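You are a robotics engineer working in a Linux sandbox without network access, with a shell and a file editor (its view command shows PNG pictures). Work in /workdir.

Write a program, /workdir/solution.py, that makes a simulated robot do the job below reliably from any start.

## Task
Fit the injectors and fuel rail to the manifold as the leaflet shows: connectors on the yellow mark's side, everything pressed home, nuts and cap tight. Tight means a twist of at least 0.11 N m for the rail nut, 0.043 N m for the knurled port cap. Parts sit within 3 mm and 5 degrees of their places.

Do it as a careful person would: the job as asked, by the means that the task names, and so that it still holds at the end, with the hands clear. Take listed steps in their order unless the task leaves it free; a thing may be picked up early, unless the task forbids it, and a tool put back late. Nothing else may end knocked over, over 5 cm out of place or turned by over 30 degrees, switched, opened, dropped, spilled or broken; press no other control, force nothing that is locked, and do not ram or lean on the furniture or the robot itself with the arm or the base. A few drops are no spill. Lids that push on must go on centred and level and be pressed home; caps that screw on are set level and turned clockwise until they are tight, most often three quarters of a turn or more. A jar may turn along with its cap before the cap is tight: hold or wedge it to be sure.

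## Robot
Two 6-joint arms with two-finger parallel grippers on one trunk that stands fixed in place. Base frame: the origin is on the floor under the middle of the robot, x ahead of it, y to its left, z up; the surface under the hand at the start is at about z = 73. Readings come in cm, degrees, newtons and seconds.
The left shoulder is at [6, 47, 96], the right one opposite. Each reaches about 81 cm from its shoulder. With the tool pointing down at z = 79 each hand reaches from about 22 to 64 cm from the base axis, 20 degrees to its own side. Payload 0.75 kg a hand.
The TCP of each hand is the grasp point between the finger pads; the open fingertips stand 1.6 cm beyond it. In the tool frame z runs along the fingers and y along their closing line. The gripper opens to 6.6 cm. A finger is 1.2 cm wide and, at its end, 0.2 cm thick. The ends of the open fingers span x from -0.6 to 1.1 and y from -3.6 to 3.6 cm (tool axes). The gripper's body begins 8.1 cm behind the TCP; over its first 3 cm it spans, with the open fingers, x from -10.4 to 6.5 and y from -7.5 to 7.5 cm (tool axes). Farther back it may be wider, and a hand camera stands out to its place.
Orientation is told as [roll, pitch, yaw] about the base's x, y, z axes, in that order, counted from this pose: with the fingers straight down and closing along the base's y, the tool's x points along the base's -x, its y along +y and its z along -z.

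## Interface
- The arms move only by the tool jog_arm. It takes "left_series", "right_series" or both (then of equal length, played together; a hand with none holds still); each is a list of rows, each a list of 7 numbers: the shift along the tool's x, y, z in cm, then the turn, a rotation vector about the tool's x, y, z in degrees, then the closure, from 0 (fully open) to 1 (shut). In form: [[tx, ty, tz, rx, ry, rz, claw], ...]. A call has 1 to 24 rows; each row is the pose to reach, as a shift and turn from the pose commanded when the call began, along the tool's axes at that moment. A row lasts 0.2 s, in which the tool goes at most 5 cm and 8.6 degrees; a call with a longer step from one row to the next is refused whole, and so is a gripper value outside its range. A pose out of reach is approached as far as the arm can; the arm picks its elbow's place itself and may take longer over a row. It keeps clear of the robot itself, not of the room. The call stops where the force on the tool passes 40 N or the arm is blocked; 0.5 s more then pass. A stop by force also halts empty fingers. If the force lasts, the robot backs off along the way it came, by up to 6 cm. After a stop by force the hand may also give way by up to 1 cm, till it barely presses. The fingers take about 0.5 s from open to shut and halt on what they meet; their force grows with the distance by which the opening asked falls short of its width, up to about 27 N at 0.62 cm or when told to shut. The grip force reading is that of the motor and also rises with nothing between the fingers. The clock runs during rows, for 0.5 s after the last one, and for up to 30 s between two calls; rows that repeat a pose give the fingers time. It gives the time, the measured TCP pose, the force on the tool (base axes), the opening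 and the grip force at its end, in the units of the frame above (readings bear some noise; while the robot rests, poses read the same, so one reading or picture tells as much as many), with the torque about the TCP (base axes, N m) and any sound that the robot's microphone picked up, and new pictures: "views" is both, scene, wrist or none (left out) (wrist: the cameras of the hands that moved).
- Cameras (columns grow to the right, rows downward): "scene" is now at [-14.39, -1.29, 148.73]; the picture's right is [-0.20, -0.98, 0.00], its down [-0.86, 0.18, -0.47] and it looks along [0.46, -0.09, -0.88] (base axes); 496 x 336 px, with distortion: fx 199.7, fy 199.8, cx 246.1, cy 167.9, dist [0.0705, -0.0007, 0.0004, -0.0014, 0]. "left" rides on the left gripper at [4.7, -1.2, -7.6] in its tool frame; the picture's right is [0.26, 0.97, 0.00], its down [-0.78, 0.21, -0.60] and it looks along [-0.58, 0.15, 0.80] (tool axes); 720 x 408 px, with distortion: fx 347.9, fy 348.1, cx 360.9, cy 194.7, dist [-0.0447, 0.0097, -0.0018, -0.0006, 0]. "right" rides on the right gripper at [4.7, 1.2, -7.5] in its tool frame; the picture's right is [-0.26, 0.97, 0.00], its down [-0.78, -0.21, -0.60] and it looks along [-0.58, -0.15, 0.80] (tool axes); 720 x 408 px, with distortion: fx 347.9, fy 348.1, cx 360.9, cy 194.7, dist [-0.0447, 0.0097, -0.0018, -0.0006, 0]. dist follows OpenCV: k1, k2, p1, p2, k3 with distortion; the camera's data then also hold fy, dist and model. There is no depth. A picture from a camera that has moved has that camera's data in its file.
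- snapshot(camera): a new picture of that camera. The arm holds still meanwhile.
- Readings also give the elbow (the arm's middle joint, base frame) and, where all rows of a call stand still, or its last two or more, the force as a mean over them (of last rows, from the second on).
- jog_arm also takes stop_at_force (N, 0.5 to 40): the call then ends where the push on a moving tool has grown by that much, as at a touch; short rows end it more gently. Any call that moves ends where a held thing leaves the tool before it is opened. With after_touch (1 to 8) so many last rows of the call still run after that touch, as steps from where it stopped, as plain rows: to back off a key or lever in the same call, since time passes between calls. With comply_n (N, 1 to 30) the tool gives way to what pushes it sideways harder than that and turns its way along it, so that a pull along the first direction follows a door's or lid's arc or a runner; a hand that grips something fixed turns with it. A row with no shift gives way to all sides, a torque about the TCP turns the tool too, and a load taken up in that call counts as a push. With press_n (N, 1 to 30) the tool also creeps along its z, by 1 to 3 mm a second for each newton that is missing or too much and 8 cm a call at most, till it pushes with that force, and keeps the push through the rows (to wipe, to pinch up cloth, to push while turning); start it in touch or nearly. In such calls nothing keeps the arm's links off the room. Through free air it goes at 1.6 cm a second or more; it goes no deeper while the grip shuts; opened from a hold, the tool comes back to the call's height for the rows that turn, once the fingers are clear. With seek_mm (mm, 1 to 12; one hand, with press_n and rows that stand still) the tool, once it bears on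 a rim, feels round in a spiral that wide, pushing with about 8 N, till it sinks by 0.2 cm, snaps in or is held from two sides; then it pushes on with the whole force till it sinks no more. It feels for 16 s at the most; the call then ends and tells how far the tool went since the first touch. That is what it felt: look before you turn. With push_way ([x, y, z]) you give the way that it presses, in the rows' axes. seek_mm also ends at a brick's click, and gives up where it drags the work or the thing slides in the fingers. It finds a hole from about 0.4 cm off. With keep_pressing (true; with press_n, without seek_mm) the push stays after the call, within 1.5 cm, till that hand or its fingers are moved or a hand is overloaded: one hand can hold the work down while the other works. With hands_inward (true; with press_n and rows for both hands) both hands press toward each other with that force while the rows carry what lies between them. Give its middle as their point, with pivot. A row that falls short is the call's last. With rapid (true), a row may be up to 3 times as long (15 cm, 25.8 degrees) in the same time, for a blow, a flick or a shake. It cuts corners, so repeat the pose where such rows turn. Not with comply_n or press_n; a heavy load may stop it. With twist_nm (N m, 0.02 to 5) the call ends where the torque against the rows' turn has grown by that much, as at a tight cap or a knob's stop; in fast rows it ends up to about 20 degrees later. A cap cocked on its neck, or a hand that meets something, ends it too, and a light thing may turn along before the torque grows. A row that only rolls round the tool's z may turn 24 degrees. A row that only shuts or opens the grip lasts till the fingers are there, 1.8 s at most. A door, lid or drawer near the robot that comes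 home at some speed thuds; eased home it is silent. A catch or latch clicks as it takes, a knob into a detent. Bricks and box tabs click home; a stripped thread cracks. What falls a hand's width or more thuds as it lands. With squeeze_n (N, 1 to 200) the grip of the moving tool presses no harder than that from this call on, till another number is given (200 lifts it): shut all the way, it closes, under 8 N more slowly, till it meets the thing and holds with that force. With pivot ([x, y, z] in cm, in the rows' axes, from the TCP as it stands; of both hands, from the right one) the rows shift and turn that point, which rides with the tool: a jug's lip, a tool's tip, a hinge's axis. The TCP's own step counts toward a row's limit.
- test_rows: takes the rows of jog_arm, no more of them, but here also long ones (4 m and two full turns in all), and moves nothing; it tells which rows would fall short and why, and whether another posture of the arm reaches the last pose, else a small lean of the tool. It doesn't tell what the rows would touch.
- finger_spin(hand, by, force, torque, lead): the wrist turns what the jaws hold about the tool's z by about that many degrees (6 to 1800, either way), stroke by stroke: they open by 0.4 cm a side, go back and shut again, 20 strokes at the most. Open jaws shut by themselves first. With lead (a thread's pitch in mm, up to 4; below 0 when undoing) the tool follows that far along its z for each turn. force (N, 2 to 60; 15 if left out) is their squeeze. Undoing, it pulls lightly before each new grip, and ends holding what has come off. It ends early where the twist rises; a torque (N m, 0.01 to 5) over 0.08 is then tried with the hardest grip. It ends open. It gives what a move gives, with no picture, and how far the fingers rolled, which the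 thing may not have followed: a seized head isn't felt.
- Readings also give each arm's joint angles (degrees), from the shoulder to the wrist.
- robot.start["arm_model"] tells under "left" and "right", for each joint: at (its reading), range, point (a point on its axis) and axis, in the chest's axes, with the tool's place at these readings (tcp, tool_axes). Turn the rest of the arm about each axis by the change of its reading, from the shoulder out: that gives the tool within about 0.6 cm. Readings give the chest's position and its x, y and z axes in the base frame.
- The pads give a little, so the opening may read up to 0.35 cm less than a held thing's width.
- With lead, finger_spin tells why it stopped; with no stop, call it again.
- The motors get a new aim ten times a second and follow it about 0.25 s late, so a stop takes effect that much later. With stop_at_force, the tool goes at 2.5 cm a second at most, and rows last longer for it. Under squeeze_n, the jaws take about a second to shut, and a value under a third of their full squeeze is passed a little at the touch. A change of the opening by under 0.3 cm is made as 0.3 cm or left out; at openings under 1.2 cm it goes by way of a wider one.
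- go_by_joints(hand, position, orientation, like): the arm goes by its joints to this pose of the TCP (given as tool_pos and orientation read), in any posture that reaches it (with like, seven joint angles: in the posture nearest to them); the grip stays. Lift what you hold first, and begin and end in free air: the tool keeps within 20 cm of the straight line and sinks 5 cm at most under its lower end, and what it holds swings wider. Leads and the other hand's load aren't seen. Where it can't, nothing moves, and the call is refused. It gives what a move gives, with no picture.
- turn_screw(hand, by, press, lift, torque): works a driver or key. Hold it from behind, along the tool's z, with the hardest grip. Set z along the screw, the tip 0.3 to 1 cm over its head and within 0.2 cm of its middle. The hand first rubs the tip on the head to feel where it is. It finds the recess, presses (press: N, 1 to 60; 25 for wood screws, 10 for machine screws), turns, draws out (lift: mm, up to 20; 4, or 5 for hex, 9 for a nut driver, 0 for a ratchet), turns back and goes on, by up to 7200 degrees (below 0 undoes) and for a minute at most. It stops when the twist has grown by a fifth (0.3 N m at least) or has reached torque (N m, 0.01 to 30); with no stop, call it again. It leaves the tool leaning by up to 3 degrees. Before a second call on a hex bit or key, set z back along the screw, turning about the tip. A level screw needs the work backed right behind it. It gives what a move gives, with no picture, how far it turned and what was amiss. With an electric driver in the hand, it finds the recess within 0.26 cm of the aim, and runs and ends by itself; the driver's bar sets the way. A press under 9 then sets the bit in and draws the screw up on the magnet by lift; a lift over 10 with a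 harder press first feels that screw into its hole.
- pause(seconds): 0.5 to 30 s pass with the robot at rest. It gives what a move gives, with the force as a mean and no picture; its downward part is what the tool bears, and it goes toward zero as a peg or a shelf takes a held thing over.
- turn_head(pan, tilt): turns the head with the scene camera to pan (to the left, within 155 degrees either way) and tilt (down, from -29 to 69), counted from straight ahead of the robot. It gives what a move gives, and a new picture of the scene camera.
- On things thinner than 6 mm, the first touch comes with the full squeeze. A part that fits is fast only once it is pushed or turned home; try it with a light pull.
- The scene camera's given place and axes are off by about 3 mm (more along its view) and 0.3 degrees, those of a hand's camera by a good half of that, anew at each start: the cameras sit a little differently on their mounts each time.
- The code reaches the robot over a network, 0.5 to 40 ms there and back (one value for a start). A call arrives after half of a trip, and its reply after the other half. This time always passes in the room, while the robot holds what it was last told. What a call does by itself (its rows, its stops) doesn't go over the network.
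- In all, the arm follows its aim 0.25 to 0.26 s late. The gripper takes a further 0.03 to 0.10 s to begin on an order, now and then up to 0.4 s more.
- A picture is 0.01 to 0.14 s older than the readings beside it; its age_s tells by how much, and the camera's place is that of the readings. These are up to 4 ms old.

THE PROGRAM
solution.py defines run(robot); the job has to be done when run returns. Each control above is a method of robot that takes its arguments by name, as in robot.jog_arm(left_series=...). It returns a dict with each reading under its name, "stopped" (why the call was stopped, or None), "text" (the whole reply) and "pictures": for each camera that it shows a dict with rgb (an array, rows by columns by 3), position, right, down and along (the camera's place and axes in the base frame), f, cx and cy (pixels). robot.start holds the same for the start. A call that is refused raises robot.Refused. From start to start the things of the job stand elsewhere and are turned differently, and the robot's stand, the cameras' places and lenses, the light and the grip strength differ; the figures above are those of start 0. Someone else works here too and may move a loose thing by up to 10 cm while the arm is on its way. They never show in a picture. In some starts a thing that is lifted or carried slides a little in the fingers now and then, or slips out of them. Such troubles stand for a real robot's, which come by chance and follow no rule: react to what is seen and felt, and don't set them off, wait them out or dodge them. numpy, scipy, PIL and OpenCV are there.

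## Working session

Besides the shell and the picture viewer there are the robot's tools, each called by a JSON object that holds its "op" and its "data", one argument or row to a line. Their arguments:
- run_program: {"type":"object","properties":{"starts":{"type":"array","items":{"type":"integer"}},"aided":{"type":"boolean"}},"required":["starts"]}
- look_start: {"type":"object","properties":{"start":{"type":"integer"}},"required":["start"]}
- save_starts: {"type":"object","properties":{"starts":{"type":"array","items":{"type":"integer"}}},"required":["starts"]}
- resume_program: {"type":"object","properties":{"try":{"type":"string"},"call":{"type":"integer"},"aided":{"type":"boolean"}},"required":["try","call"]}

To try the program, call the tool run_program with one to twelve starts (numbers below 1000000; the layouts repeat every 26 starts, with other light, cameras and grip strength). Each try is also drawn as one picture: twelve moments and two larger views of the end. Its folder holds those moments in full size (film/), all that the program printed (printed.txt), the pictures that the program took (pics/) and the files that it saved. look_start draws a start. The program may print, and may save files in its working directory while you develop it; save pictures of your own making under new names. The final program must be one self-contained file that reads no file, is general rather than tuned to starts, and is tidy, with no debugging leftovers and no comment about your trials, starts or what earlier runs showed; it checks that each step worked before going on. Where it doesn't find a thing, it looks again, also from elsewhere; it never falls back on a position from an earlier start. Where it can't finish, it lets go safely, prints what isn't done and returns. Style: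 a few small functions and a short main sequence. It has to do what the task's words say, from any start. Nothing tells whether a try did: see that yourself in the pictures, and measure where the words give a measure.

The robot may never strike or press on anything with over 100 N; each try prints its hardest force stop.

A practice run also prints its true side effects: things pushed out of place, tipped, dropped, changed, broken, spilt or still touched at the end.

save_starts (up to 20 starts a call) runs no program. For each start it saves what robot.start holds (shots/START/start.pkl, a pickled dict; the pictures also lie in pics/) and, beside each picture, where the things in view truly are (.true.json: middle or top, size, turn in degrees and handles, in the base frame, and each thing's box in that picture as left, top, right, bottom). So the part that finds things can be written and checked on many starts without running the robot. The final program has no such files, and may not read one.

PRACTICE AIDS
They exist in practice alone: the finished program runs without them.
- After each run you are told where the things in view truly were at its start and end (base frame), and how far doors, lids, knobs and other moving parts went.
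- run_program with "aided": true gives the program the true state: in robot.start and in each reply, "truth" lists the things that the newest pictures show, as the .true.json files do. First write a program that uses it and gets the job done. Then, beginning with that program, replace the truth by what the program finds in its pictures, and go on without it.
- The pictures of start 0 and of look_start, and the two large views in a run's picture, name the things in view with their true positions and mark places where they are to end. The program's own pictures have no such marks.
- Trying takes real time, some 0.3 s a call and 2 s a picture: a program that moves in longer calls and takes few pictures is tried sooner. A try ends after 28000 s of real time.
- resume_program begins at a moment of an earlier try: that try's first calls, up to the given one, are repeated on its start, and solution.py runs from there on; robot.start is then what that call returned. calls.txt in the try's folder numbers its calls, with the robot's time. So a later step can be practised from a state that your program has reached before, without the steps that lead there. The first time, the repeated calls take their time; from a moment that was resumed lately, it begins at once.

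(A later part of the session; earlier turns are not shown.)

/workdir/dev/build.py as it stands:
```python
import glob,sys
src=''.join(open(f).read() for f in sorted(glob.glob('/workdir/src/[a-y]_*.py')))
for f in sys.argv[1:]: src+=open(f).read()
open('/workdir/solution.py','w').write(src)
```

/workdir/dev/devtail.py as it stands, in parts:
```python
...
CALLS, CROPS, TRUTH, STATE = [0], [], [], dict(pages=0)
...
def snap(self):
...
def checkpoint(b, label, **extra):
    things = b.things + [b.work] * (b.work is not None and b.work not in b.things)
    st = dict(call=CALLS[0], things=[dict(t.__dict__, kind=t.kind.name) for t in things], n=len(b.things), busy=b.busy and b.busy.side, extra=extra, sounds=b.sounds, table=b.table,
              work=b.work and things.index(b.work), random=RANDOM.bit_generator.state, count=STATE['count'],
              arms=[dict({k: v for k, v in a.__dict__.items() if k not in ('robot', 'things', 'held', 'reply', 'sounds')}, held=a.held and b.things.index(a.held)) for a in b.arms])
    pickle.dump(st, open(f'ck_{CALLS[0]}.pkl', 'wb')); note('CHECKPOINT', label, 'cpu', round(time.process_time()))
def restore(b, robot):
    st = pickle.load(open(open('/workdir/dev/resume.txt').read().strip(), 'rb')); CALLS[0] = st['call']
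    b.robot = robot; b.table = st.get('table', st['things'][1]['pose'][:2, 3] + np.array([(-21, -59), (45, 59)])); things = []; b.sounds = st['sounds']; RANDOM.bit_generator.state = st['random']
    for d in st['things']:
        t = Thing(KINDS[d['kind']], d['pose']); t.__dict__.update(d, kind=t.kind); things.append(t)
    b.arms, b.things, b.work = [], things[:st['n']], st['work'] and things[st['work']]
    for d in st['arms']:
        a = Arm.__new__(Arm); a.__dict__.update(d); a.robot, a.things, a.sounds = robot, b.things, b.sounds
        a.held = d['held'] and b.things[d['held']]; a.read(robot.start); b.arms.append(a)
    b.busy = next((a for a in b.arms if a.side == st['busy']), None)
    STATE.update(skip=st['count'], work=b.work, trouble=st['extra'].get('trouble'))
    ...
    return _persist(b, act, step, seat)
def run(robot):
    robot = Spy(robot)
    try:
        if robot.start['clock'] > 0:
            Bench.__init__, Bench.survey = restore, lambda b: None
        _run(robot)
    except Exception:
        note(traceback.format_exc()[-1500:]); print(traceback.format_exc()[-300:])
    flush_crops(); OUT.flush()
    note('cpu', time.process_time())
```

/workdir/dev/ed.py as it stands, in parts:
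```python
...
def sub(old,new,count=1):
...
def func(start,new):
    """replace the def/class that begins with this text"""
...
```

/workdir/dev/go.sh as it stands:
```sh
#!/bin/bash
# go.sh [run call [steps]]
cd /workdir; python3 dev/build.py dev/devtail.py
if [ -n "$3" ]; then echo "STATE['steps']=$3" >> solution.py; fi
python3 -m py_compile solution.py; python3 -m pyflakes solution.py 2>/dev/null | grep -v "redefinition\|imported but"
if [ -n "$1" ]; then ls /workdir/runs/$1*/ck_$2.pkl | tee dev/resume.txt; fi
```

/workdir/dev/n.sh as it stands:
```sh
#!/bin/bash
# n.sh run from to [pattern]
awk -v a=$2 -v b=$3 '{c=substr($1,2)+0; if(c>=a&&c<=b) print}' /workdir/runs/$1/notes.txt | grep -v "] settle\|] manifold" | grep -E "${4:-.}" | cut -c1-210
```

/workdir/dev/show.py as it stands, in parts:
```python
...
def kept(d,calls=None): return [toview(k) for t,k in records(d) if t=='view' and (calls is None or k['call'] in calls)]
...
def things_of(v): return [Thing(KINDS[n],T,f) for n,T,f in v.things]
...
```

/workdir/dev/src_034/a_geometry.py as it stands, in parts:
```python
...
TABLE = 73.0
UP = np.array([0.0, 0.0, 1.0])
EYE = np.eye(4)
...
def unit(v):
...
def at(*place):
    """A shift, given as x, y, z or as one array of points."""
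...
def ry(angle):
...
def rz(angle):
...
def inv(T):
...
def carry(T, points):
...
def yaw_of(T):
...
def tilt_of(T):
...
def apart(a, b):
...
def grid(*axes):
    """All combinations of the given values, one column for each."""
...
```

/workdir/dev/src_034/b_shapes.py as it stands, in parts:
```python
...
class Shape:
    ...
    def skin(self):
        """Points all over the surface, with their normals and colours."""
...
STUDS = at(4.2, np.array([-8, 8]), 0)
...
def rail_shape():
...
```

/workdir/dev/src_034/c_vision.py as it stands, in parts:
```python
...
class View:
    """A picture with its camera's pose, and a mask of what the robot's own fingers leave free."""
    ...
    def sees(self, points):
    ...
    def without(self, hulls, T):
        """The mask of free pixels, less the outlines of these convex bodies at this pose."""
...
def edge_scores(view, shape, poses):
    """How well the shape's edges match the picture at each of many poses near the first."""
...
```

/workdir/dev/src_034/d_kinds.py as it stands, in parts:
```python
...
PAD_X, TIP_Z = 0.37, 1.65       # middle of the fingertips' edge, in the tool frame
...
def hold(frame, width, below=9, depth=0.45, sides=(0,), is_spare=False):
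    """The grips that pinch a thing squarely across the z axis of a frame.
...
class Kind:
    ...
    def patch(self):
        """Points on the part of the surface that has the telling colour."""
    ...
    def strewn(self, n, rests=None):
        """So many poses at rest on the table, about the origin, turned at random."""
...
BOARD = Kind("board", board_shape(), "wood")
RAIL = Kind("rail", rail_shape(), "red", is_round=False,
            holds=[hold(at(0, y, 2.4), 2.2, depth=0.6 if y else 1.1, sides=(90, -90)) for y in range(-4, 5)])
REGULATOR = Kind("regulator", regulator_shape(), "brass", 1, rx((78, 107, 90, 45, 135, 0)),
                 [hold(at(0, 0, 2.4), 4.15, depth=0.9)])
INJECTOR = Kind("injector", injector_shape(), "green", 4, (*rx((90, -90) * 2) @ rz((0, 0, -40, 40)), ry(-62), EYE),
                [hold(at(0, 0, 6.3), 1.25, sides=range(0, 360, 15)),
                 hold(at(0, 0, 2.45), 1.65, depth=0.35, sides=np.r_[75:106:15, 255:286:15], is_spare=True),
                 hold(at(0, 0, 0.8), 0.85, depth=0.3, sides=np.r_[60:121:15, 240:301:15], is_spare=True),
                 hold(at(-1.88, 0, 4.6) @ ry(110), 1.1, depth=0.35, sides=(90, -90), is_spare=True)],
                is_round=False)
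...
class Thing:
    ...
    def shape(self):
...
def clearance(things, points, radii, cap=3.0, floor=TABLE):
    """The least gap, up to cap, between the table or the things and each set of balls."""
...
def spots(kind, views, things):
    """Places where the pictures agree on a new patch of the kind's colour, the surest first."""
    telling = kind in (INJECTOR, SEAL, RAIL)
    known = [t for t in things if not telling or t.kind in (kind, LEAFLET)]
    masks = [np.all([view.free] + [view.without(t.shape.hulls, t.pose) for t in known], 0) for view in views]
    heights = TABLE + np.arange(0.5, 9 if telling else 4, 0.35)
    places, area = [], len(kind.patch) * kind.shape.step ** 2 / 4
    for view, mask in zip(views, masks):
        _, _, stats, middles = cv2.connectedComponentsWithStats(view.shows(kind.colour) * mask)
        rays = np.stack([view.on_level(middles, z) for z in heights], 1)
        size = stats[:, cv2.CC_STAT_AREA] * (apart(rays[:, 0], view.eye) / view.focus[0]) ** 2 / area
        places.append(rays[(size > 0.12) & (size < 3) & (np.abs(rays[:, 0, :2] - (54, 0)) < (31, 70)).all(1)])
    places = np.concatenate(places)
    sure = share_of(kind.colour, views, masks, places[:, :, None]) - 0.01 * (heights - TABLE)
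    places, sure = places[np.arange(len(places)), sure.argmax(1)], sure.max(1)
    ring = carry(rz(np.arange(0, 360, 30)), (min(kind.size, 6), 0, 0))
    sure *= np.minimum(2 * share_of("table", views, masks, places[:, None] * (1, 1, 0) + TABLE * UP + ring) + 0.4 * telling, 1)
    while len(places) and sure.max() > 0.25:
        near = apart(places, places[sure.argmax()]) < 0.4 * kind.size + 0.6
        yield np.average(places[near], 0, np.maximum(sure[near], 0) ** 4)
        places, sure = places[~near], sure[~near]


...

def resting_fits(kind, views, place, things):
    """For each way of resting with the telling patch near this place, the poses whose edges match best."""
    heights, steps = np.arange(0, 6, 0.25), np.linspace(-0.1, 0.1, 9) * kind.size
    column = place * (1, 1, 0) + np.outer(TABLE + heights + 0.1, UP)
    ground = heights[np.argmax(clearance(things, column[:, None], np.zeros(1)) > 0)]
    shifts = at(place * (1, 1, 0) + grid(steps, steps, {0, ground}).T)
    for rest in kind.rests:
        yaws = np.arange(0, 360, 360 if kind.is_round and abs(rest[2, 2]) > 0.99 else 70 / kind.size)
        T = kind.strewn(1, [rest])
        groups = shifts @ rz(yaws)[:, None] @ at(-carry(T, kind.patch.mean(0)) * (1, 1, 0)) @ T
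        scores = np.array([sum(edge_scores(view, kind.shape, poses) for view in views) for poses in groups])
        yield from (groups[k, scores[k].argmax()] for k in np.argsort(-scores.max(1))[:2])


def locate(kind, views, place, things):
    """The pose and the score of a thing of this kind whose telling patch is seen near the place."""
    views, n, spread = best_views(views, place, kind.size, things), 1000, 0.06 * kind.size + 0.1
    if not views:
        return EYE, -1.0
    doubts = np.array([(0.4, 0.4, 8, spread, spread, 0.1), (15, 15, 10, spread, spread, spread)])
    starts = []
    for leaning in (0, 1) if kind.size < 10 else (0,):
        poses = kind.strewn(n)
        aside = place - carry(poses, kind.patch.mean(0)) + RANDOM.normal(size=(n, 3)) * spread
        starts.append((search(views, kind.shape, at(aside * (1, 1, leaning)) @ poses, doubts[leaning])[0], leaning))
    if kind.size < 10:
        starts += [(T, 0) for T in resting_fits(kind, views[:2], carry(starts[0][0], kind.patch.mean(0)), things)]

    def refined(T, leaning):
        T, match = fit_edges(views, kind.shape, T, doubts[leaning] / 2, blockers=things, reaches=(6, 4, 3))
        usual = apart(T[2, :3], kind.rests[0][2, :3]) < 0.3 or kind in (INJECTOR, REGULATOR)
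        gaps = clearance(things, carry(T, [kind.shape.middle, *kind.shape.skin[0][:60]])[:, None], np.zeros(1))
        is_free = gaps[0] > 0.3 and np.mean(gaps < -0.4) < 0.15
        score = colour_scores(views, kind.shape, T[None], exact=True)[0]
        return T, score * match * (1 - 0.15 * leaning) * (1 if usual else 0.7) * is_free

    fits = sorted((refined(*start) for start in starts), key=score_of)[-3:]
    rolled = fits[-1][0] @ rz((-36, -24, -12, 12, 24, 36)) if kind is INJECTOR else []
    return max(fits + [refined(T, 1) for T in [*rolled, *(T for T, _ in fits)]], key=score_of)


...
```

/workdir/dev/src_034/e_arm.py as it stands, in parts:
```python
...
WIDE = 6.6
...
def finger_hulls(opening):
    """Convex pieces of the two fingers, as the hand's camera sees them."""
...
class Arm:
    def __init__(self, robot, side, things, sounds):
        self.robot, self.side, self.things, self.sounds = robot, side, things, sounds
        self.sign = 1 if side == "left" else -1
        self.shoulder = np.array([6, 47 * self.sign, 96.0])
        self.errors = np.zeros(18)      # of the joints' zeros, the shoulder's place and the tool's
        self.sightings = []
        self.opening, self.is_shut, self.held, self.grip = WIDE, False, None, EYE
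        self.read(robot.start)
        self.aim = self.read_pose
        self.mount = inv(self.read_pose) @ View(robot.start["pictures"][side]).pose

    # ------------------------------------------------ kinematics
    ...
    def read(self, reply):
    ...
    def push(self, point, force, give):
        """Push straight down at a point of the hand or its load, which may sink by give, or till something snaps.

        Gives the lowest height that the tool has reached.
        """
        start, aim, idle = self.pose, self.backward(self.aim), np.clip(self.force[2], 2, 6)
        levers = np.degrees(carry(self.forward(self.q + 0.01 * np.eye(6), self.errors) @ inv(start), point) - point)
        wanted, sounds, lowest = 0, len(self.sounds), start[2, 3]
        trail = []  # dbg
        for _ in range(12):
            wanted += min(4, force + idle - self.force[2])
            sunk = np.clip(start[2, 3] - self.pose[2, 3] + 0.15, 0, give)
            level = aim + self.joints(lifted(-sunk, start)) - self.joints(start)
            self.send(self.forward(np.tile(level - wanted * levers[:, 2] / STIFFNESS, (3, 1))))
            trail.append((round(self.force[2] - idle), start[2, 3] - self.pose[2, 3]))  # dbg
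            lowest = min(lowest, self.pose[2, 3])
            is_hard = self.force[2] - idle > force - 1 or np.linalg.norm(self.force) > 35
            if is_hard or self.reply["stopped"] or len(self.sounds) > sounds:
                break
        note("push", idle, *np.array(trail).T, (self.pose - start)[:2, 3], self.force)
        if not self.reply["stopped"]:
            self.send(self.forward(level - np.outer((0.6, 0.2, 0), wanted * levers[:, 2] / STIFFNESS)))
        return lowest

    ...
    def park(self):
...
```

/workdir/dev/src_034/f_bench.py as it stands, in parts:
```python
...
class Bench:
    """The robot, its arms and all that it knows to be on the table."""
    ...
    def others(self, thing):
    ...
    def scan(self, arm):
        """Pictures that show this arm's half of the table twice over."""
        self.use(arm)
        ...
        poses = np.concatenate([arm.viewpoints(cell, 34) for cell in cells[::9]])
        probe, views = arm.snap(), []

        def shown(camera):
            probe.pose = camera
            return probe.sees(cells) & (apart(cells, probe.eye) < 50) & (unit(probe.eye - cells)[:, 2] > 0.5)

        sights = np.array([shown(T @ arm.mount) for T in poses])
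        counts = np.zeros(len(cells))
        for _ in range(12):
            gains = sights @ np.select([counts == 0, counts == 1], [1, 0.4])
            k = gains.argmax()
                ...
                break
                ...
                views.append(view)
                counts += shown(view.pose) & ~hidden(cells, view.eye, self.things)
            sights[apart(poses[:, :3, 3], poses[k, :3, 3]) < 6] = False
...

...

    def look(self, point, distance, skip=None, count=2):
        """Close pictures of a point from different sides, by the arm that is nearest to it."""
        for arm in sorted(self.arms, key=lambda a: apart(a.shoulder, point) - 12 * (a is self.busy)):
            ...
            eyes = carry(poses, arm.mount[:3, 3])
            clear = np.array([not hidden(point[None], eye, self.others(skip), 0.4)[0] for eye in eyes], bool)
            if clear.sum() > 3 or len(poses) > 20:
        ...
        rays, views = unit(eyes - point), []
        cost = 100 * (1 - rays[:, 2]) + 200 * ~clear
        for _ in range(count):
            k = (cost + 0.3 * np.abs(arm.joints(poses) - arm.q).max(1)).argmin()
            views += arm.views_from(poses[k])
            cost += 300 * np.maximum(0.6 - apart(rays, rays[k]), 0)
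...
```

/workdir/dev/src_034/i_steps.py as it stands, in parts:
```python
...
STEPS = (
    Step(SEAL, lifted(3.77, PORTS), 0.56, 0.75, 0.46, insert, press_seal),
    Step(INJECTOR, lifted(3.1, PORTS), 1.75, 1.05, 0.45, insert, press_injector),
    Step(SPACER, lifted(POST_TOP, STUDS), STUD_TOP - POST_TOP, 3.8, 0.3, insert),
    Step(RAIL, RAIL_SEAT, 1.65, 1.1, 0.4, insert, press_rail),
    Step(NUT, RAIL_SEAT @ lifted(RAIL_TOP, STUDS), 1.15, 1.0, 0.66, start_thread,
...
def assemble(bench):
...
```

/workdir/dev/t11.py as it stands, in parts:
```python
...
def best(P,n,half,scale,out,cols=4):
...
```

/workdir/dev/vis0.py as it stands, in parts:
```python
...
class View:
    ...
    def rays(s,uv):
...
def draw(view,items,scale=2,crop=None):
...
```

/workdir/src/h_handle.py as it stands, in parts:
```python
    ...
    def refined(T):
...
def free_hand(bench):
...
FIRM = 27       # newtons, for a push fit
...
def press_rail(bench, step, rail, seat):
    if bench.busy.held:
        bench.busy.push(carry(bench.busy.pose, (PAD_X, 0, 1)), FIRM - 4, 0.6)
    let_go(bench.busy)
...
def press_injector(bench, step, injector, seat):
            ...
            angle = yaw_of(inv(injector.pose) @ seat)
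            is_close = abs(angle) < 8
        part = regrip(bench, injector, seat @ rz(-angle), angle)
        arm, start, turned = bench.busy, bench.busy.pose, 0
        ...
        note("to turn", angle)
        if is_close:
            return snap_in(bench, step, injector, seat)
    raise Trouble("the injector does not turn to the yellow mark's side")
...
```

```bash
cd /workdir && cat > /tmp/e1.py <<'EOF'
exec(open('dev/ed.py').read())
# lens
sub('''        self.mount = inv(self.read_pose) @ View(robot.start["pictures"][side]).pose
''','''        self.camera = View(robot.start["pictures"][side])      # in the tool's frame
        self.camera.pose = inv(self.read_pose) @ self.camera.pose
        self.camera.free = self.camera.without(finger_hulls(WIDE), EYE)
        self.mount = self.camera.pose
''')
sub('''        probe, views = arm.snap(), []

        def shown(camera):
            probe.pose = camera
            return probe.sees(cells) & (apart(cells, probe.eye) < 50) & (unit(probe.eye - cells)[:, 2] > 0.5)

        sights = np.array([shown(T @ arm.mount) for T in poses])
        counts = np.zeros(len(cells))
''','''        eyes = carry(poses, arm.mount[None, :3, 3])
        sights = arm.camera.sees(carry(inv(poses), cells)) & (apart(cells, eyes) < 50) & (unit(eyes - cells) @ UP > 0.5)
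        views, counts = [], np.zeros(len(cells))
''')
sub("counts += shown(view.pose) & ~hidden","counts += sights[k] & ~hidden")
sub('''    def look(self, point, distance, skip=None, count=2):
        """Close pictures of a point from different sides, by the arm that is nearest to it."""''','''    def look(self, point, distance, thing=None, count=2):
        """Close pictures of a point, and of the thing there, from different sides and by the nearest arm."""''')
sub("self.others(skip), 0.4)","self.others(thing), 0.4)")
sub('''        cost = 100 * (1 - rays[:, 2]) + 200 * ~clear
''','''        cost = 100 * (1 - rays[:, 2]) + 200 * ~clear
        if thing:
            cost -= 300 * arm.camera.sees(carry(inv(poses) @ thing.pose, thing.shape.skin[0][:60])).mean(1)
''')
# push limit
sub('''            if is_hard or self.reply["stopped"] or len(self.sounds) > sounds:''','''            if is_hard or self.reply["stopped"] or len(self.sounds) > sounds or lowest < start[2, 3] - give - 0.5:''')
sub("(PAD_X, 0, 1)), FIRM - 4, 0.6)","(PAD_X, 0, 1)), 10, 0.6)")
EOF
python3 /tmp/e1.py; cat dev/lib.py; dev/n.sh 034_start14 1097 1620 | grep -v "travel room" | head -70; ls runs/034_start14/ck_* runs/034_start11/ck_*
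```

```text
import glob,pickle,json,sys,time
sys.path.insert(0,'/workdir/v');from mont import mont
for _f in sorted(glob.glob('/workdir/src/[a-z]_*.py')): exec(compile(open(_f).read(),_f,'exec'))
np.set_printoptions(precision=2,suppress=True,linewidth=170)
def draw(view,items,scale=2):
    im=cv2.resize(view.rgb,None,fx=scale,fy=scale,interpolation=cv2.INTER_CUBIC)
    for shape,T in items:
        _,uv,n=view.outline(shape,T)
        for p,q in zip(uv,n):
            t=q[::-1]*[1,-1]*0.5
            cv2.line(im,tuple((((p-t)+.5)*scale*16-8).astype(int)),tuple((((p+t)+.5)*scale*16-8).astype(int)),(255,0,255) ,1,cv2.LINE_AA,4)
    return im
def crop(v,P,cm=4,size=240,items=()):
    P=np.array(P,float);u=v.project(P[None])[0];half=cm*v.focus[0]/apart(P,v.eye);scale=size/2/half
    M=np.array([[scale,0,size/2-scale*u[0]],[0,scale,size/2-scale*u[1]]])
    im=cv2.warpAffine(v.rgb,M,(size,size),flags=cv2.INTER_CUBIC)
    for shape,T in items:
        _,uv,n=v.outline(shape,T)
        for p in uv:
            cv2.circle(im,tuple((16*(M@np.r_[p,1])).astype(int)),8,(255,0,255),-1,cv2.LINE_AA,4)
    return im
def oldviews():
    out=[]
    for d in pickle.load(open('/workdir/dev/views3.pkl','rb')):
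        if d['width']<6.4: continue
        v=View.__new__(View);v.rgb=d['rgb'];v.free=d['free'];v.pose=d['T'];v.dist=d['dist'];K=d['K'];v.focus=np.array([K[0,0],K[1,1]]);v.centre=K[:2,2].copy();v.run=d['run'];v.i=d['i'];out.append(v)
    return out
def note(*a): print(*[round(float(x),2) if isinstance(x,(float,np.floating)) else x for x in a])
def unpack(ds):
    out=[]
    for d in ds:
        v=View.__new__(View);v.__dict__.update(d);out.append(v)
    return out
NAMES={'tested injector':'injector','orange injector seal':'seal','rail spacer':'spacer','rail nut':'nut','red fuel rail':'rail','pressure regulator':'regulator','drilled board':'board','knurled port cap':'cap','leaflet':'leaflet'}
def truth(s):
    out=[]
    for f in glob.glob(f'/workdir/shots/{s%26}/pics/*.true.json'):
        j=json.load(open(f))
        for t in (j if isinstance(j,list) else j['things']):
            if not any(o[0]==NAMES[t['name']] and apart(o[1],t['centre'])<0.1 for o in out): out.append((NAMES[t['name']],np.array(t['centre']),t.get('tilt',0)))
    return out
def bbc(t):
    c=carry(t.pose,t.shape.corners);return (c.min(0)+c.max(0))/2
def loadrun(d):
    o=pickle.load(open(f'/workdir/runs/{d}/out.pkl','rb'))
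    K={k.name:k for k in LOOSE+(MANIFOLD,LEAFLET)}
    things=[base_plate()]+[Thing(K[n],T,True) for n,T in o['things'][1:]]
    return o,unpack(o['left']['views'])+unpack(o['right']['views']),things
def fakearms(o,things):
    arms=[]
    for side in('left','right'):
        A=Arm.__new__(Arm);A.side=side;A.sign=1 if side=='left' else -1;A.shoulder=np.array([6,47*A.sign,96.]);A.things=things
        A.errors=o[side]['errors'];A.mount=o[side]['mount'];A.held=None;A.opening=WIDE;arms.append(A)
    return arms
[1097]    ! jog_arm stopped in row 10 (right hand): the held thing left the tool; 
[1097] TROUBLE the rail slipped from the fingers
[1097] CHECKPOINT trouble cpu 208
[1105] inspect rail [0.14 0.14 0.11] [34.48 -6.28 73.04] 0.84 | true [34.7, -7.2] z [73.0, 79.5] tilt 90 yaw 118 mine-true [-1.8 -1.2 23.2]
[1114] find rail missing 0 [0.14 0.12]
[1120] inspect rail [0.15 0.14 0.14] [33.87 -4.13 72.78] 0.37 | true [34.7, -7.2] z [73.0, 79.5] tilt 90 yaw 118 mine-true [-0.3  2.2 -1.9]
[1129] find rail missing 0 [0.11 0.09]
[1135] inspect rail [0.08 0.1  0.09] [32.48 -3.07 71.96] 5.59 | true [34.7, -7.2] z [73.0, 79.5] tilt 90 yaw 118 mine-true [-1.3  2.3 -1.7]
[1144] find rail missing 1 [0.1  0.13]
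[1225] find rail missing 1 [0.13 0.06 0.09 0.06]
[1225] TROUBLE no loose rail was found
[1225] CHECKPOINT trouble cpu 222
[1313] find rail missing 0 [0.14 0.11 0.13 0.11]
[1319] inspect rail [0.12 0.13 0.12] [32.96 -2.97 72.93] 0.28 | true [34.7, -7.2] z [73.0, 79.5] tilt 90 yaw 118 mine-true [ 0.3  1.5 -1.1]
[1328] find rail missing 0 [0.12 0.12]
[1334] inspect rail [0.13 0.16 0.16] [34.54 -5.95 71.84] 0.38 | true [34.7, -7.2] z [73.0, 79.5] tilt 90 yaw 118 mine-true [-0.3  2.  -1.4]
[1343] find rail missing 1 [0.12 0.12]
[1343] find rail missing 0 [0.05 0.06 0.13 0.11]
[1349] inspect rail [0.13 0.21 0.22] [36.63 -9.93 73.09] 0.48 | true [34.7, -7.2] z [73.0, 79.5] tilt 90 yaw 118 mine-true [ 1.6 -3.3 -1. ]
[1349] plan rail right direct cost 0.55 1.44 pitch 22.5 top True hold w2.20s0
[1352] hover 0.37 0.6 [ 0.1  -0.1  -0.04] [ 0.18 -2.09  0.05]
[1352] TROUBLE the rail is no longer where it was
[1352] CHECKPOINT trouble cpu 238
[1358] inspect rail [0.14 0.1  0.14] [ 38.95 -13.55  72.24] 10.02 | true [34.7, -7.2] z [73.0, 79.5] tilt 90 yaw 118 mine-true [ 1.6 -3.3 -1. ]
[1367] find rail missing 0 [0.14 0.13]
[1373] inspect rail [0.15 0.19 0.13] [33.98 -6.02 71.8 ] 9.99 | true [34.7, -7.2] z [73.0, 79.5] tilt 90 yaw 118 mine-true [ 3.9 -5.  -1. ]
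[1382] find rail missing 0 [0.13 0.16]
[1388] inspect rail [0.18 0.16 0.18] [33.01 -3.07 72.94] 0.36 | true [34.7, -7.2] z [73.0, 79.5] tilt 90 yaw 118 mine-true [-0.5  3.1 -2. ]
[1397] find rail missing 0 [0.15 0.17]
[1403] inspect rail [0.13 0.12 0.12] [33.56 -2.55 72.25] 15.26 | true [34.7, -7.2] z [73.0, 79.5] tilt 90 yaw 118 mine-true [-0.7  2.8 -1.3]
[1412] find rail missing 1 [0.15 0.15]
[1496] find rail missing 0 [0.12 0.04 0.12 0.11]
[1502] inspect rail [0.18 0.2  0.12] [36.13 -9.03 73.09] 0.1 | true [34.7, -7.2] z [73.0, 79.5] tilt 90 yaw 118 mine-true [ 1.1 -2.4 -0.9]
[1502] plan rail right direct cost 0.37 0.9 pitch 22.5 top True hold w2.20s0
[1505] hover 0.4 0.55 [0.01 0.07 0.  ] [ 0.47 -1.88  0.02]
[1505] TROUBLE the rail is no longer where it was
[1505] CHECKPOINT trouble cpu 259
[1511] inspect rail [0.11 0.14 0.1 ] [ 38.22 -13.39  72.98] 0.32 | true [34.7, -7.2] z [73.0, 79.5] tilt 90 yaw 118 mine-true [ 1.1 -2.4 -0.9]
[1520] find rail missing 0 [0.12 0.13]
[1526] inspect rail [0.12 0.11 0.16] [33.68 -4.67 72.65] 0.77 | true [34.7, -7.2] z [73.0, 79.5] tilt 90 yaw 118 mine-true [ 3.9 -4.9 -1.1]
[1535] find rail missing 0 [0.14 0.17]
[1541] inspect rail [0.17 0.14 0.15] [33.35 -4.64 72.35] 11.18 | true [34.7, -7.2] z [73.0, 79.5] tilt 90 yaw 118 mine-true [-0.1  2.2 -2. ]
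[1550] find rail missing 0 [0.13 0.14]
[1556] inspect rail [0.18 0.19 0.21] [ 37.37 -11.42  73.08] 0.32 | true [34.7, -7.2] z [73.0, 79.5] tilt 90 yaw 118 mine-true [ 2.4 -4.8 -0.9]
[1556] plan rail right relay cost 0.0 3.3 pitch 7.5 top True hold w2.20s0
[1560] hover 0.16 0.27 [0.07 0.01 0.22] [-0.19 -0.06 -0.1 ]
[1560] TROUBLE the rail is no longer where it was
[1560] CHECKPOINT trouble cpu 270
[1567] inspect rail [0.16 0.15 0.16] [34.89 -7.29 72.92] 0.43 | true [34.7, -7.2] z [73.0, 79.5] tilt 90 yaw 118 mine-true [ 2.4 -4.8 -0.9]
[1576] find rail missing 0 [0.11 0.09]
[1582] inspect rail [0.17 0.18 0.2 ] [33.03 -3.64 72.87] 0.35 | true [34.7, -7.2] z [73.0, 79.5] tilt 90 yaw 118 mine-true [-1.4  4.2 -1.1]
[1582] plan rail right direct cost 0.25 0.72 pitch 15.0 top True hold w2.20s0
[1585] hover 0.41 0.6 [-0.11 -0.11  0.1 ] [-1.07  2.64 -0.29]
[1588] hover 0.41 0.62 [ 0.07 -0.27 -0.27] [ 1.54  1.88 -0.08]
[1599] shut 1.85 26.0 [ 0.04 -0.01  0.17] [-0.14  0.37 -1.54]
[1602] SLID 0.54 [-0.34 -0.12 -0.07] [-0.55 11.54 -1.88]
[1602]    in hand 15 | true [35.1, -7.6] z [75.3, 82.3] tilt 92 yaw 119 mine-true [-1.   3.6 -1.2]
[1606] in hand 0.65 [-0.01 -0.02 -0.05] [-0.77  0.08  0.07]
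[1606]    in hand 1 | true [40.9, -0.3] z [82.8, 97.5] tilt 88 yaw 89 mine-true [ 2.1  3.9 -2.2]
[1606] TROUBLE the rail has slid too far in the fingers
[1607]    ! jog_arm stopped in row 5 (right hand): the force on the tool passed its limit at 40 N (the readings are from after the stop); 
[1607] cpu 275.85
runs/034_start11/ck_1011.pkl
runs/034_start11/ck_1152.pkl
runs/034_start11/ck_1240.pkl
runs/034_start11/ck_1374.pkl
runs/034_start11/ck_1463.pkl
runs/034_start11/ck_1554.pkl
runs/034_start11/ck_157.pkl
runs/034_start11/ck_167.pkl
runs/034_start11/ck_230.pkl
runs/034_start11/ck_302.pkl
runs/034_start11/ck_402.pkl
runs/034_start11/ck_477.pkl
runs/034_start11/ck_583.pkl
runs/034_start11/ck_685.pkl
runs/034_start11/ck_780.pkl
runs/034_start11/ck_874.pkl
runs/034_start11/ck_919.pkl
runs/034_start11/ck_962.pkl
runs/034_start14/ck_1056.pkl
runs/034_start14/ck_1076.pkl
runs/034_start14/ck_1097.pkl
runs/034_start14/ck_1225.pkl
runs/034_start14/ck_1352.pkl
runs/034_start14/ck_1505.pkl
runs/034_start14/ck_1560.pkl
runs/034_start14/ck_157.pkl
runs/034_start14/ck_179.pkl
runs/034_start14/ck_248.pkl
runs/034_start14/ck_319.pkl
runs/034_start14/ck_400.pkl
runs/034_start14/ck_460.pkl
runs/034_start14/ck_567.pkl
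runs/034_start14/ck_667.pkl
runs/034_start14/ck_775.pkl
runs/034_start14/ck_849.pkl
runs/034_start14/ck_908.pkl
```

```bash
cd /workdir && cat > /tmp/e2.py <<'EOF'
exec(open('dev/ed.py').read())
sub('''RAIL = Kind("rail", rail_shape(), "red", is_round=False,
            holds=[hold(at(0, y, 2.4), 2.2, depth=0.6 if y else 1.1, sides=(90, -90)) for y in range(-4, 5)])''',
'''RAIL = Kind("rail", rail_shape(), "red", 1, ry((0, -90)),
            [hold(at(0, y, 2.4), 2.2, depth=0.6 if abs(y) > 1 else 1.1, sides=(90, -90)) for y in range(-4, 5)]
            + [hold(at(0, y, 2.2) @ ry(90), 2.2, depth=0.5, sides=(90, -90), is_spare=True) for y in (-2, 0, 2)]
            + [hold(stud @ at(0, 0, 3.05), 2.4, depth=1.1, sides=(0, 180), is_spare=True) for stud in STUDS],
            is_round=False)''')
func("def resting_fits",'''
def best_of_groups(views, shape, groups, count):
    """The pose whose edges match best in each of the best groups of like poses."""
    scores = np.array([sum(edge_scores(view, shape, poses) for view in views[:2]) for poses in groups])
    return [groups[k, scores[k].argmax()] for k in np.argsort(-scores.max(1))[:count]]


def resting_fits(kind, views, place, things):
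    """For each way of resting with the telling patch near this place, the poses whose edges match best."""
    heights, steps = np.arange(0, 6, 0.25), np.linspace(-0.1, 0.1, 9) * kind.size
    column = place * (1, 1, 0) + np.outer(TABLE + heights + 0.1, UP)
    ground = heights[np.argmax(clearance(things, column[:, None], np.zeros(1)) > 0)]
    shifts = at(place * (1, 1, 0) + grid(steps, steps, {0, ground}).T)
    for rest in kind.rests:
        yaws = np.arange(0, 360, 360 if kind.is_round and abs(rest[2, 2]) > 0.99 else 70 / kind.size)
        T = kind.strewn(1, [rest])
        groups = shifts @ rz(yaws)[:, None] @ at(-carry(T, kind.patch.mean(0)) * (1, 1, 0)) @ T
        yield from best_of_groups(views, kind.shape, groups, 2)


def look_alikes(kind, views, T):
    """Poses that are easily mistaken for this one."""
    if kind is RAIL:
        roll, flip = grid(range(0, 360, 30), (0, 180))
        shifts = at(grid((0, -0.3, 0.3), np.fft.fftfreq(56) * 14, (2.2, 1.9, 2.5)).T)
        return best_of_groups(views, kind.shape, T @ shifts @ (rz(flip) @ ry(roll) @ at(0, 0, -2.2))[:, None], 4)
    return T @ rz((-36, -24, -12, 12, 24, 36)) if kind is INJECTOR else []
''')
sub("for leaning in (0, 1) if kind.size < 10 else (0,):","for leaning in (0,) if kind is BOARD else (0, 1):")
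sub("resting_fits(kind, views[:2],","resting_fits(kind, views,")
sub("< 0.3 or kind in (INJECTOR, REGULATOR)","< 0.3 or kind.size > 5")
sub('''    rolled = fits[-1][0] @ rz((-36, -24, -12, 12, 24, 36)) if kind is INJECTOR else []
    return max(fits + [refined(T, 1) for T in [*rolled, *(T for T, _ in fits)]], key=score_of)''',
'''    others = [refined(T, int(tilt_of(T) > 3)) for T in look_alikes(kind, views, fits[-1][0])]
    return max(fits + others + [refined(T, 1) for T, _ in fits], key=score_of)''')
EOF
python3 /tmp/e2.py; cat > dev/t93.py <<'EOF'
exec(open('/workdir/dev/show.py').read().split("if __name")[0])
import re
cv2.setNumThreads(1)
ims=[]
for run in sys.argv[1:]:
    calls=[int(l.split()[0][1:-1]) for l in open(f'runs/{run}/notes.txt') if 'inspect rail' in l][:7]
    V=kept(run,{c-k for c in calls for k in range(6)})
    for c in calls:
        vs=[v for v in V if c-6<v.call<=c][-2:]
        if not vs: continue
        th=things_of(vs[-1]);r=[t for t in th if t.kind is RAIL][0];t0=time.time()
        T,s=locate(RAIL,vs,carry(r.pose,RAIL.patch.mean(0)),[t for t in th if t is not r])
        tr=[t for v in vs for t in v.truth if t['name'].endswith('rail')]
        cs=carry(T,RAIL.shape.corners)
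        print(run,c,round(s,2),T[:3,3],round(tilt_of(T)),round(yaw_of(T@rz(90))-90),'z',cs[:,2].min().round(1),cs[:,2].max().round(1),tr and (tr[0]['tilt'],tr[0]['yaw'],tr[0]['foot_top_z'],(cs.min(0)+cs.max(0))/2-tr[0]['centre']),round(time.time()-t0,1),flush=True)
        ims+=[cv2.resize(draw(v,[(RAIL.shape,T)],1),None,fx=.6,fy=.6,interpolation=cv2.INTER_AREA) for v in vs]
ims=ims[:16];ims+=[0*ims[0]]*(-len(ims)%4)
cv2.imwrite(f'v/r_{sys.argv[1]}.jpg',np.vstack([np.hstack(ims[i:i+4]) for i in range(0,len(ims),4)])[...,::-1],[1,88])
EOF
(python3 dev/t93.py 034_start14 034_start9 034_start10 034_start5 > /tmp/a.txt 2>&1 &  python3 dev/t93.py 034_start11 034_start8 034_start17 034_start20 > /tmp/b.txt 2>&1; wait); cat /tmp/a.txt /tmp/b.txt
```

```text
034_start14 1063 0.55 [ 32.36 -10.4   72.96] 0 -180 z 73.0 77.7 (0, 90.0, [73.0, 77.7], array([0.12, 0.62, 0.01])) 2.5
034_start14 1084 0.51 [ 33.18 -10.55  72.97] 0 -184 z 72.9 77.7 (0, 86.0, [73.0, 77.7], array([0.46, 0.41, 0.02])) 2.4
034_start14 1105 0.43 [32.32 -6.89 74.25] 90 -152 z 73.1 79.7 (90, 118.0, [73.0, 79.5], array([-0.02,  0.86,  0.08])) 2.4
034_start14 1120 0.37 [32.43 -6.86 74.12] 90 -152 z 73.0 79.6 (90, 118.0, [73.0, 79.5], array([ 0.07,  0.93, -0.01])) 2.4
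034_start14 1135 0.39 [32.24 -6.92 74.05] 90 -152 z 72.9 79.5 (90, 118.0, [73.0, 79.5], array([-0.1 ,  0.82, -0.09])) 2.3
034_start14 1319 0.4 [32.22 -6.92 74.09] 90 -152 z 73.0 79.5 (90, 118.0, [73.0, 79.5], array([-0.11,  0.82, -0.06])) 2.3
034_start14 1334 0.41 [32.25 -6.9  74.09] 89 -153 z 73.0 79.5 (90, 118.0, [73.0, 79.5], array([-0.08,  0.83, -0.04])) 2.3
034_start9 963 0.6 [ 40.29 -11.43  73.  ] 0 1 z 73.0 77.7 (0, -90.0, [73.0, 77.7], array([0.01, 0.24, 0.04])) 2.3
034_start9 1044 0.53 [45.35 -6.9  72.97] 0 1 z 73.0 77.7 (0, -90.0, [73.0, 77.7], array([-0.06,  0.26,  0.03])) 2.3
034_start10 971 0.57 [37.82 -3.49 72.95] 0 -7 z 72.9 77.6 (0, -97.0, [73.0, 77.7], array([ 0.45, -0.27, -0.01])) 2.3
034_start5 920 0.53 [ 41.3  -18.21  73.09] 0 -8 z 73.1 77.8 (0, -97.0, [73.0, 77.7], array([-0.22,  0.51,  0.11])) 2.3
034_start11 968 0.5 [ 27.82 -15.    72.97] 1 0 z 73.0 77.7 (0, -90.0, [73.0, 77.7], array([ 0.17, -0.03,  0.02])) 2.8
034_start11 1024 0.2 [ 42.1  -15.21  81.81] 24 -3 z 80.1 87.9 (6, -94.0, [81.5, 89.0], array([-0.64, -0.1 , -1.3 ])) 2.4
034_start11 1039 0.06 [ 49.52 -25.26  77.61] 80 -179 z 76.0 83.9 (6, -94.0, [81.5, 89.0], array([  8.59, -12.1 ,  -5.33])) 2.4
034_start11 1055 0.03 [41.69 -3.48 74.15] 90 -4 z 73.0 79.5 (6, -94.0, [81.5, 89.0], array([-3.83, 11.52, -9.01])) 2.3
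034_start11 1335 0.03 [ 30.84 -10.48  74.22] 90 -186 z 72.9 79.7 (6, -94.0, [81.5, 89.0], array([-10.  ,   2.44,  -8.99])) 2.4
034_start11 1350 0.05 [ 34.77 -12.77  76.7 ] 15 3 z 74.5 83.6 (6, -94.0, [81.5, 89.0], array([-6.05,  2.42, -6.24])) 2.3
034_start11 1365 0.02 [ 36.86 -14.16  82.75] 79 -7 z 73.4 92.8 (6, -94.0, [81.5, 89.0], array([-8.6 ,  0.84, -2.21])) 2.0
034_start8 901 0.5 [30.08 -8.22 72.89] 0 -192 z 72.9 77.6 (0, 78.0, [73.0, 77.7], array([ 1.6 , -0.3 , -0.09])) 2.3
034_start17 859 0.49 [25.17 -3.18 72.72] 0 -182 z 72.7 77.4 (0, 87.0, [73.0, 77.7], array([-0.33, -0.24, -0.23])) 2.3
034_start20 993 0.49 [ 25.09 -21.22  73.01] 2 -5 z 73.0 77.7 (0, -95.0, [73.0, 77.7], array([0.09, 0.61, 0.04])) 2.3
```

View /workdir/v/r_034_start11.jpg

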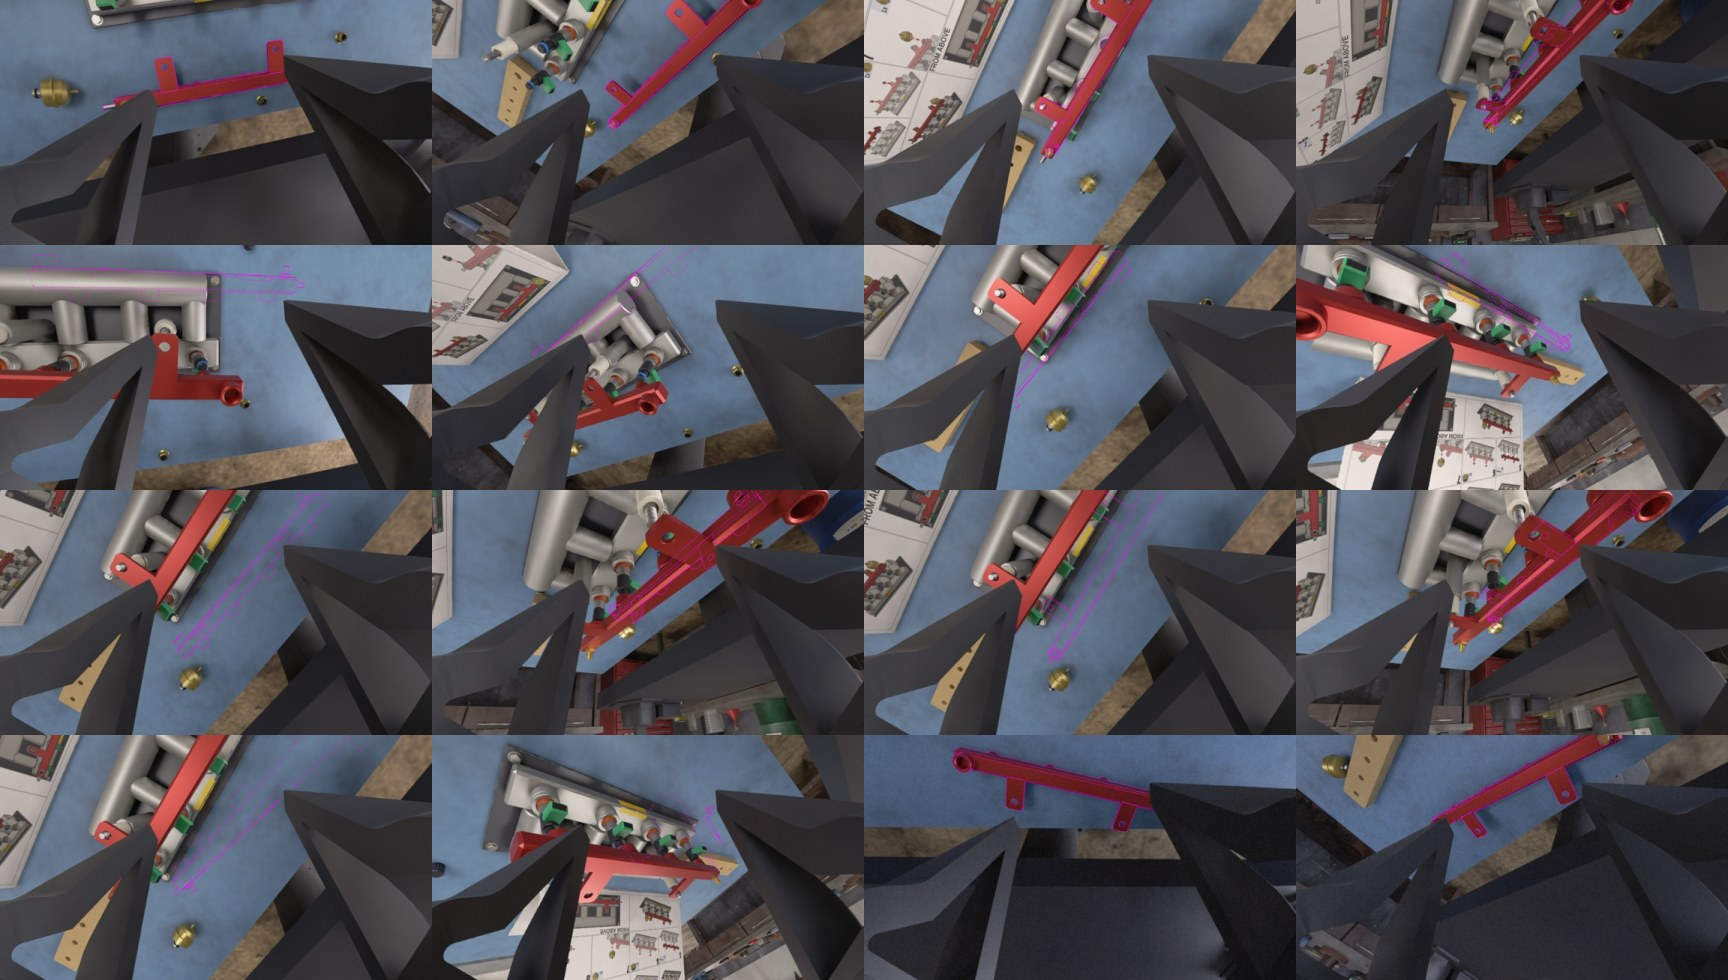

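```bash
cd /workdir && cat > /tmp/e3.py <<'EOF'
exec(open('dev/ed.py').read())
sub("np.arange(0.5, 9 if telling else 4, 0.35)","np.arange(0.5, 16 if kind is RAIL else 9 if telling else 4, 0.35)")
sub('''                [hold(at(0, 0, 6.3), 1.25, sides=range(0, 360, 15)),''','''                [hold(at(0, 0, 6.3), 1.25, 0.8, 0.8),
                 hold(at(0, 0, 6.3), 1.25, sides=range(0, 360, 15)),''')
sub('''            is_close = abs(angle) < 8
''','''            is_close = abs(angle) < 6
''')
sub('''        if is_close:
            return snap_in''','''        if is_close and arm.width < 1.45:
            return snap_in''')
func("def run(robot)",'''
def leave(bench):
    """Put down what is still held, and take the hand away."""
    for _ in range(3):
        with suppress(Trouble, bench.robot.Refused):
            free_hand(bench)
            return bench.busy.park()


def run(robot):
    bench, undone = Bench(robot), [step.kind.name for step in STEPS for _ in step.seats]
    try:
        for name in assemble(bench):
            undone.remove(name)
    except (Trouble, robot.Refused) as trouble:
        print(f"Trouble: {trouble}")
    if bench.busy:
        leave(bench)
    print("Not fitted: " + ", ".join(undone) if undone else "All parts are fitted.")
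''')
EOF
python3 /tmp/e3.py; python3 - <<'EOF'
s=open('/workdir/dev/devtail.py').read()
s=s.replace("('robot', 'things', 'held', 'reply', 'sounds')","('robot', 'things', 'held', 'reply', 'sounds', 'camera')")
s=s.replace("a.read(robot.start); b.arms.append(a)","""a.read(robot.start); b.arms.append(a)
        a.camera = View(robot._r.snapshot(camera=a.side)['pictures'][a.side]); CALLS[0] += 1; a.camera.pose = a.mount; a.camera.free = a.camera.without(finger_hulls(WIDE), EYE)""")
open('/workdir/dev/devtail.py','w').write(s)
EOF
dev/go.sh 034_start14 1097 1
```

```text
/workdir/runs/034_start14/ck_1097.pkl
```

{"op": "resume_program", "data": {
  "try": "034_start14",
  "call": 1097,
  "aided": true
}}

```text
start 14: the program ran to its end; ended at 1908 s after 196 calls; force stops 1, the hardest at 40 N; side effects: none; picture: runs/035_start14/film.png
truly, at the start (base frame, cm): orange injector seal middle [41.0, 34.2, 73.5], turned 58.0 degrees; orange injector seal middle [39.9, 47.3, 73.5], turned -18.0 degrees; orange injector seal middle [28.3, 20.5, 73.5], turned -124.0 degrees; orange injector seal middle [39.9, 30.1, 73.5], turned -161.0 degrees; rail spacer middle [51.3, -31.4, 74.2], turned -86.0 degrees; rail spacer middle [38.1, -19.2, 74.2], turned 10.0 degrees; red fuel rail middle [30.1, -11.9, 75.3], turned 90.0 degrees; tested injector middle [63.8, 48.3, 73.9], turned 145.0 degrees; tested injector middle [35.7, 10.8, 73.9], turned 161.0 degrees; tested injector middle [55.8, 27.6, 73.9], turned 172.0 degrees; tested injector middle [34.3, 40.8, 73.9], turned 55.0 degrees; rail nut middle [59.4, 8.6, 73.5], turned 114.0 degrees; rail nut middle [42.7, -29.3, 73.5], turned -44.0 degrees; pressure regulator middle [57.4, 22.6,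 75.1], turned 114.0 degrees; drilled board middle [48.0, 37.5, 74.2], turned -90.0 degrees; leaflet middle [73.6, -4.8, 86.3], turned -94.0 degrees
truly, at the end (base frame, cm): orange injector seal middle [41.5, 9.0, 77.3], turned 45.0 degrees; orange injector seal middle [41.5, 17.0, 77.4], turned -114.0 degrees; orange injector seal middle [41.5, 1.0, 77.4], turned -26.0 degrees; rail spacer middle [45.7, -3.0, 83.3], turned -47.0 degrees; red fuel rail middle [43.7, 5.9, 84.2], turned -90.0 degrees; tested injector middle [40.5, 17.0, 79.6], turned -90.0 degrees; tested injector middle [40.5, 1.0, 79.6], turned -90.0 degrees; tested injector middle [40.5, -7.1, 79.6], turned -86.0 degrees; tested injector middle [40.5, 9.0, 79.6], turned -90.0 degrees; rail nut middle [42.7, -29.3, 73.5], turned -44.0 degrees; pressure regulator middle [57.5, 22.0, 75.0], turned -84.0 degrees; knurled port cap middle [44.7, -39.9, 73.8], turned 107.0 degrees; leaflet middle [73.6, -4.8, 86.3], turned -94.0 degrees; drilled board middle [48.0, 37.5, 74.2], turned -90.0 degrees
Trouble: resumed
Trouble: the rail slipped from the fingers
    ~~~~~~~^^^^^^^^^^^^^^^^^^^^^^^^
  File "solution.py", line 1948, in persist
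    if STATE['count'] >= STATE.get('skip', 0) + STATE.get('steps', 99): raise SystemError('enough')
                                                                        ^^^^^^^^^^^^^^^^^^^^^^^^^^^
SystemError: enough
```

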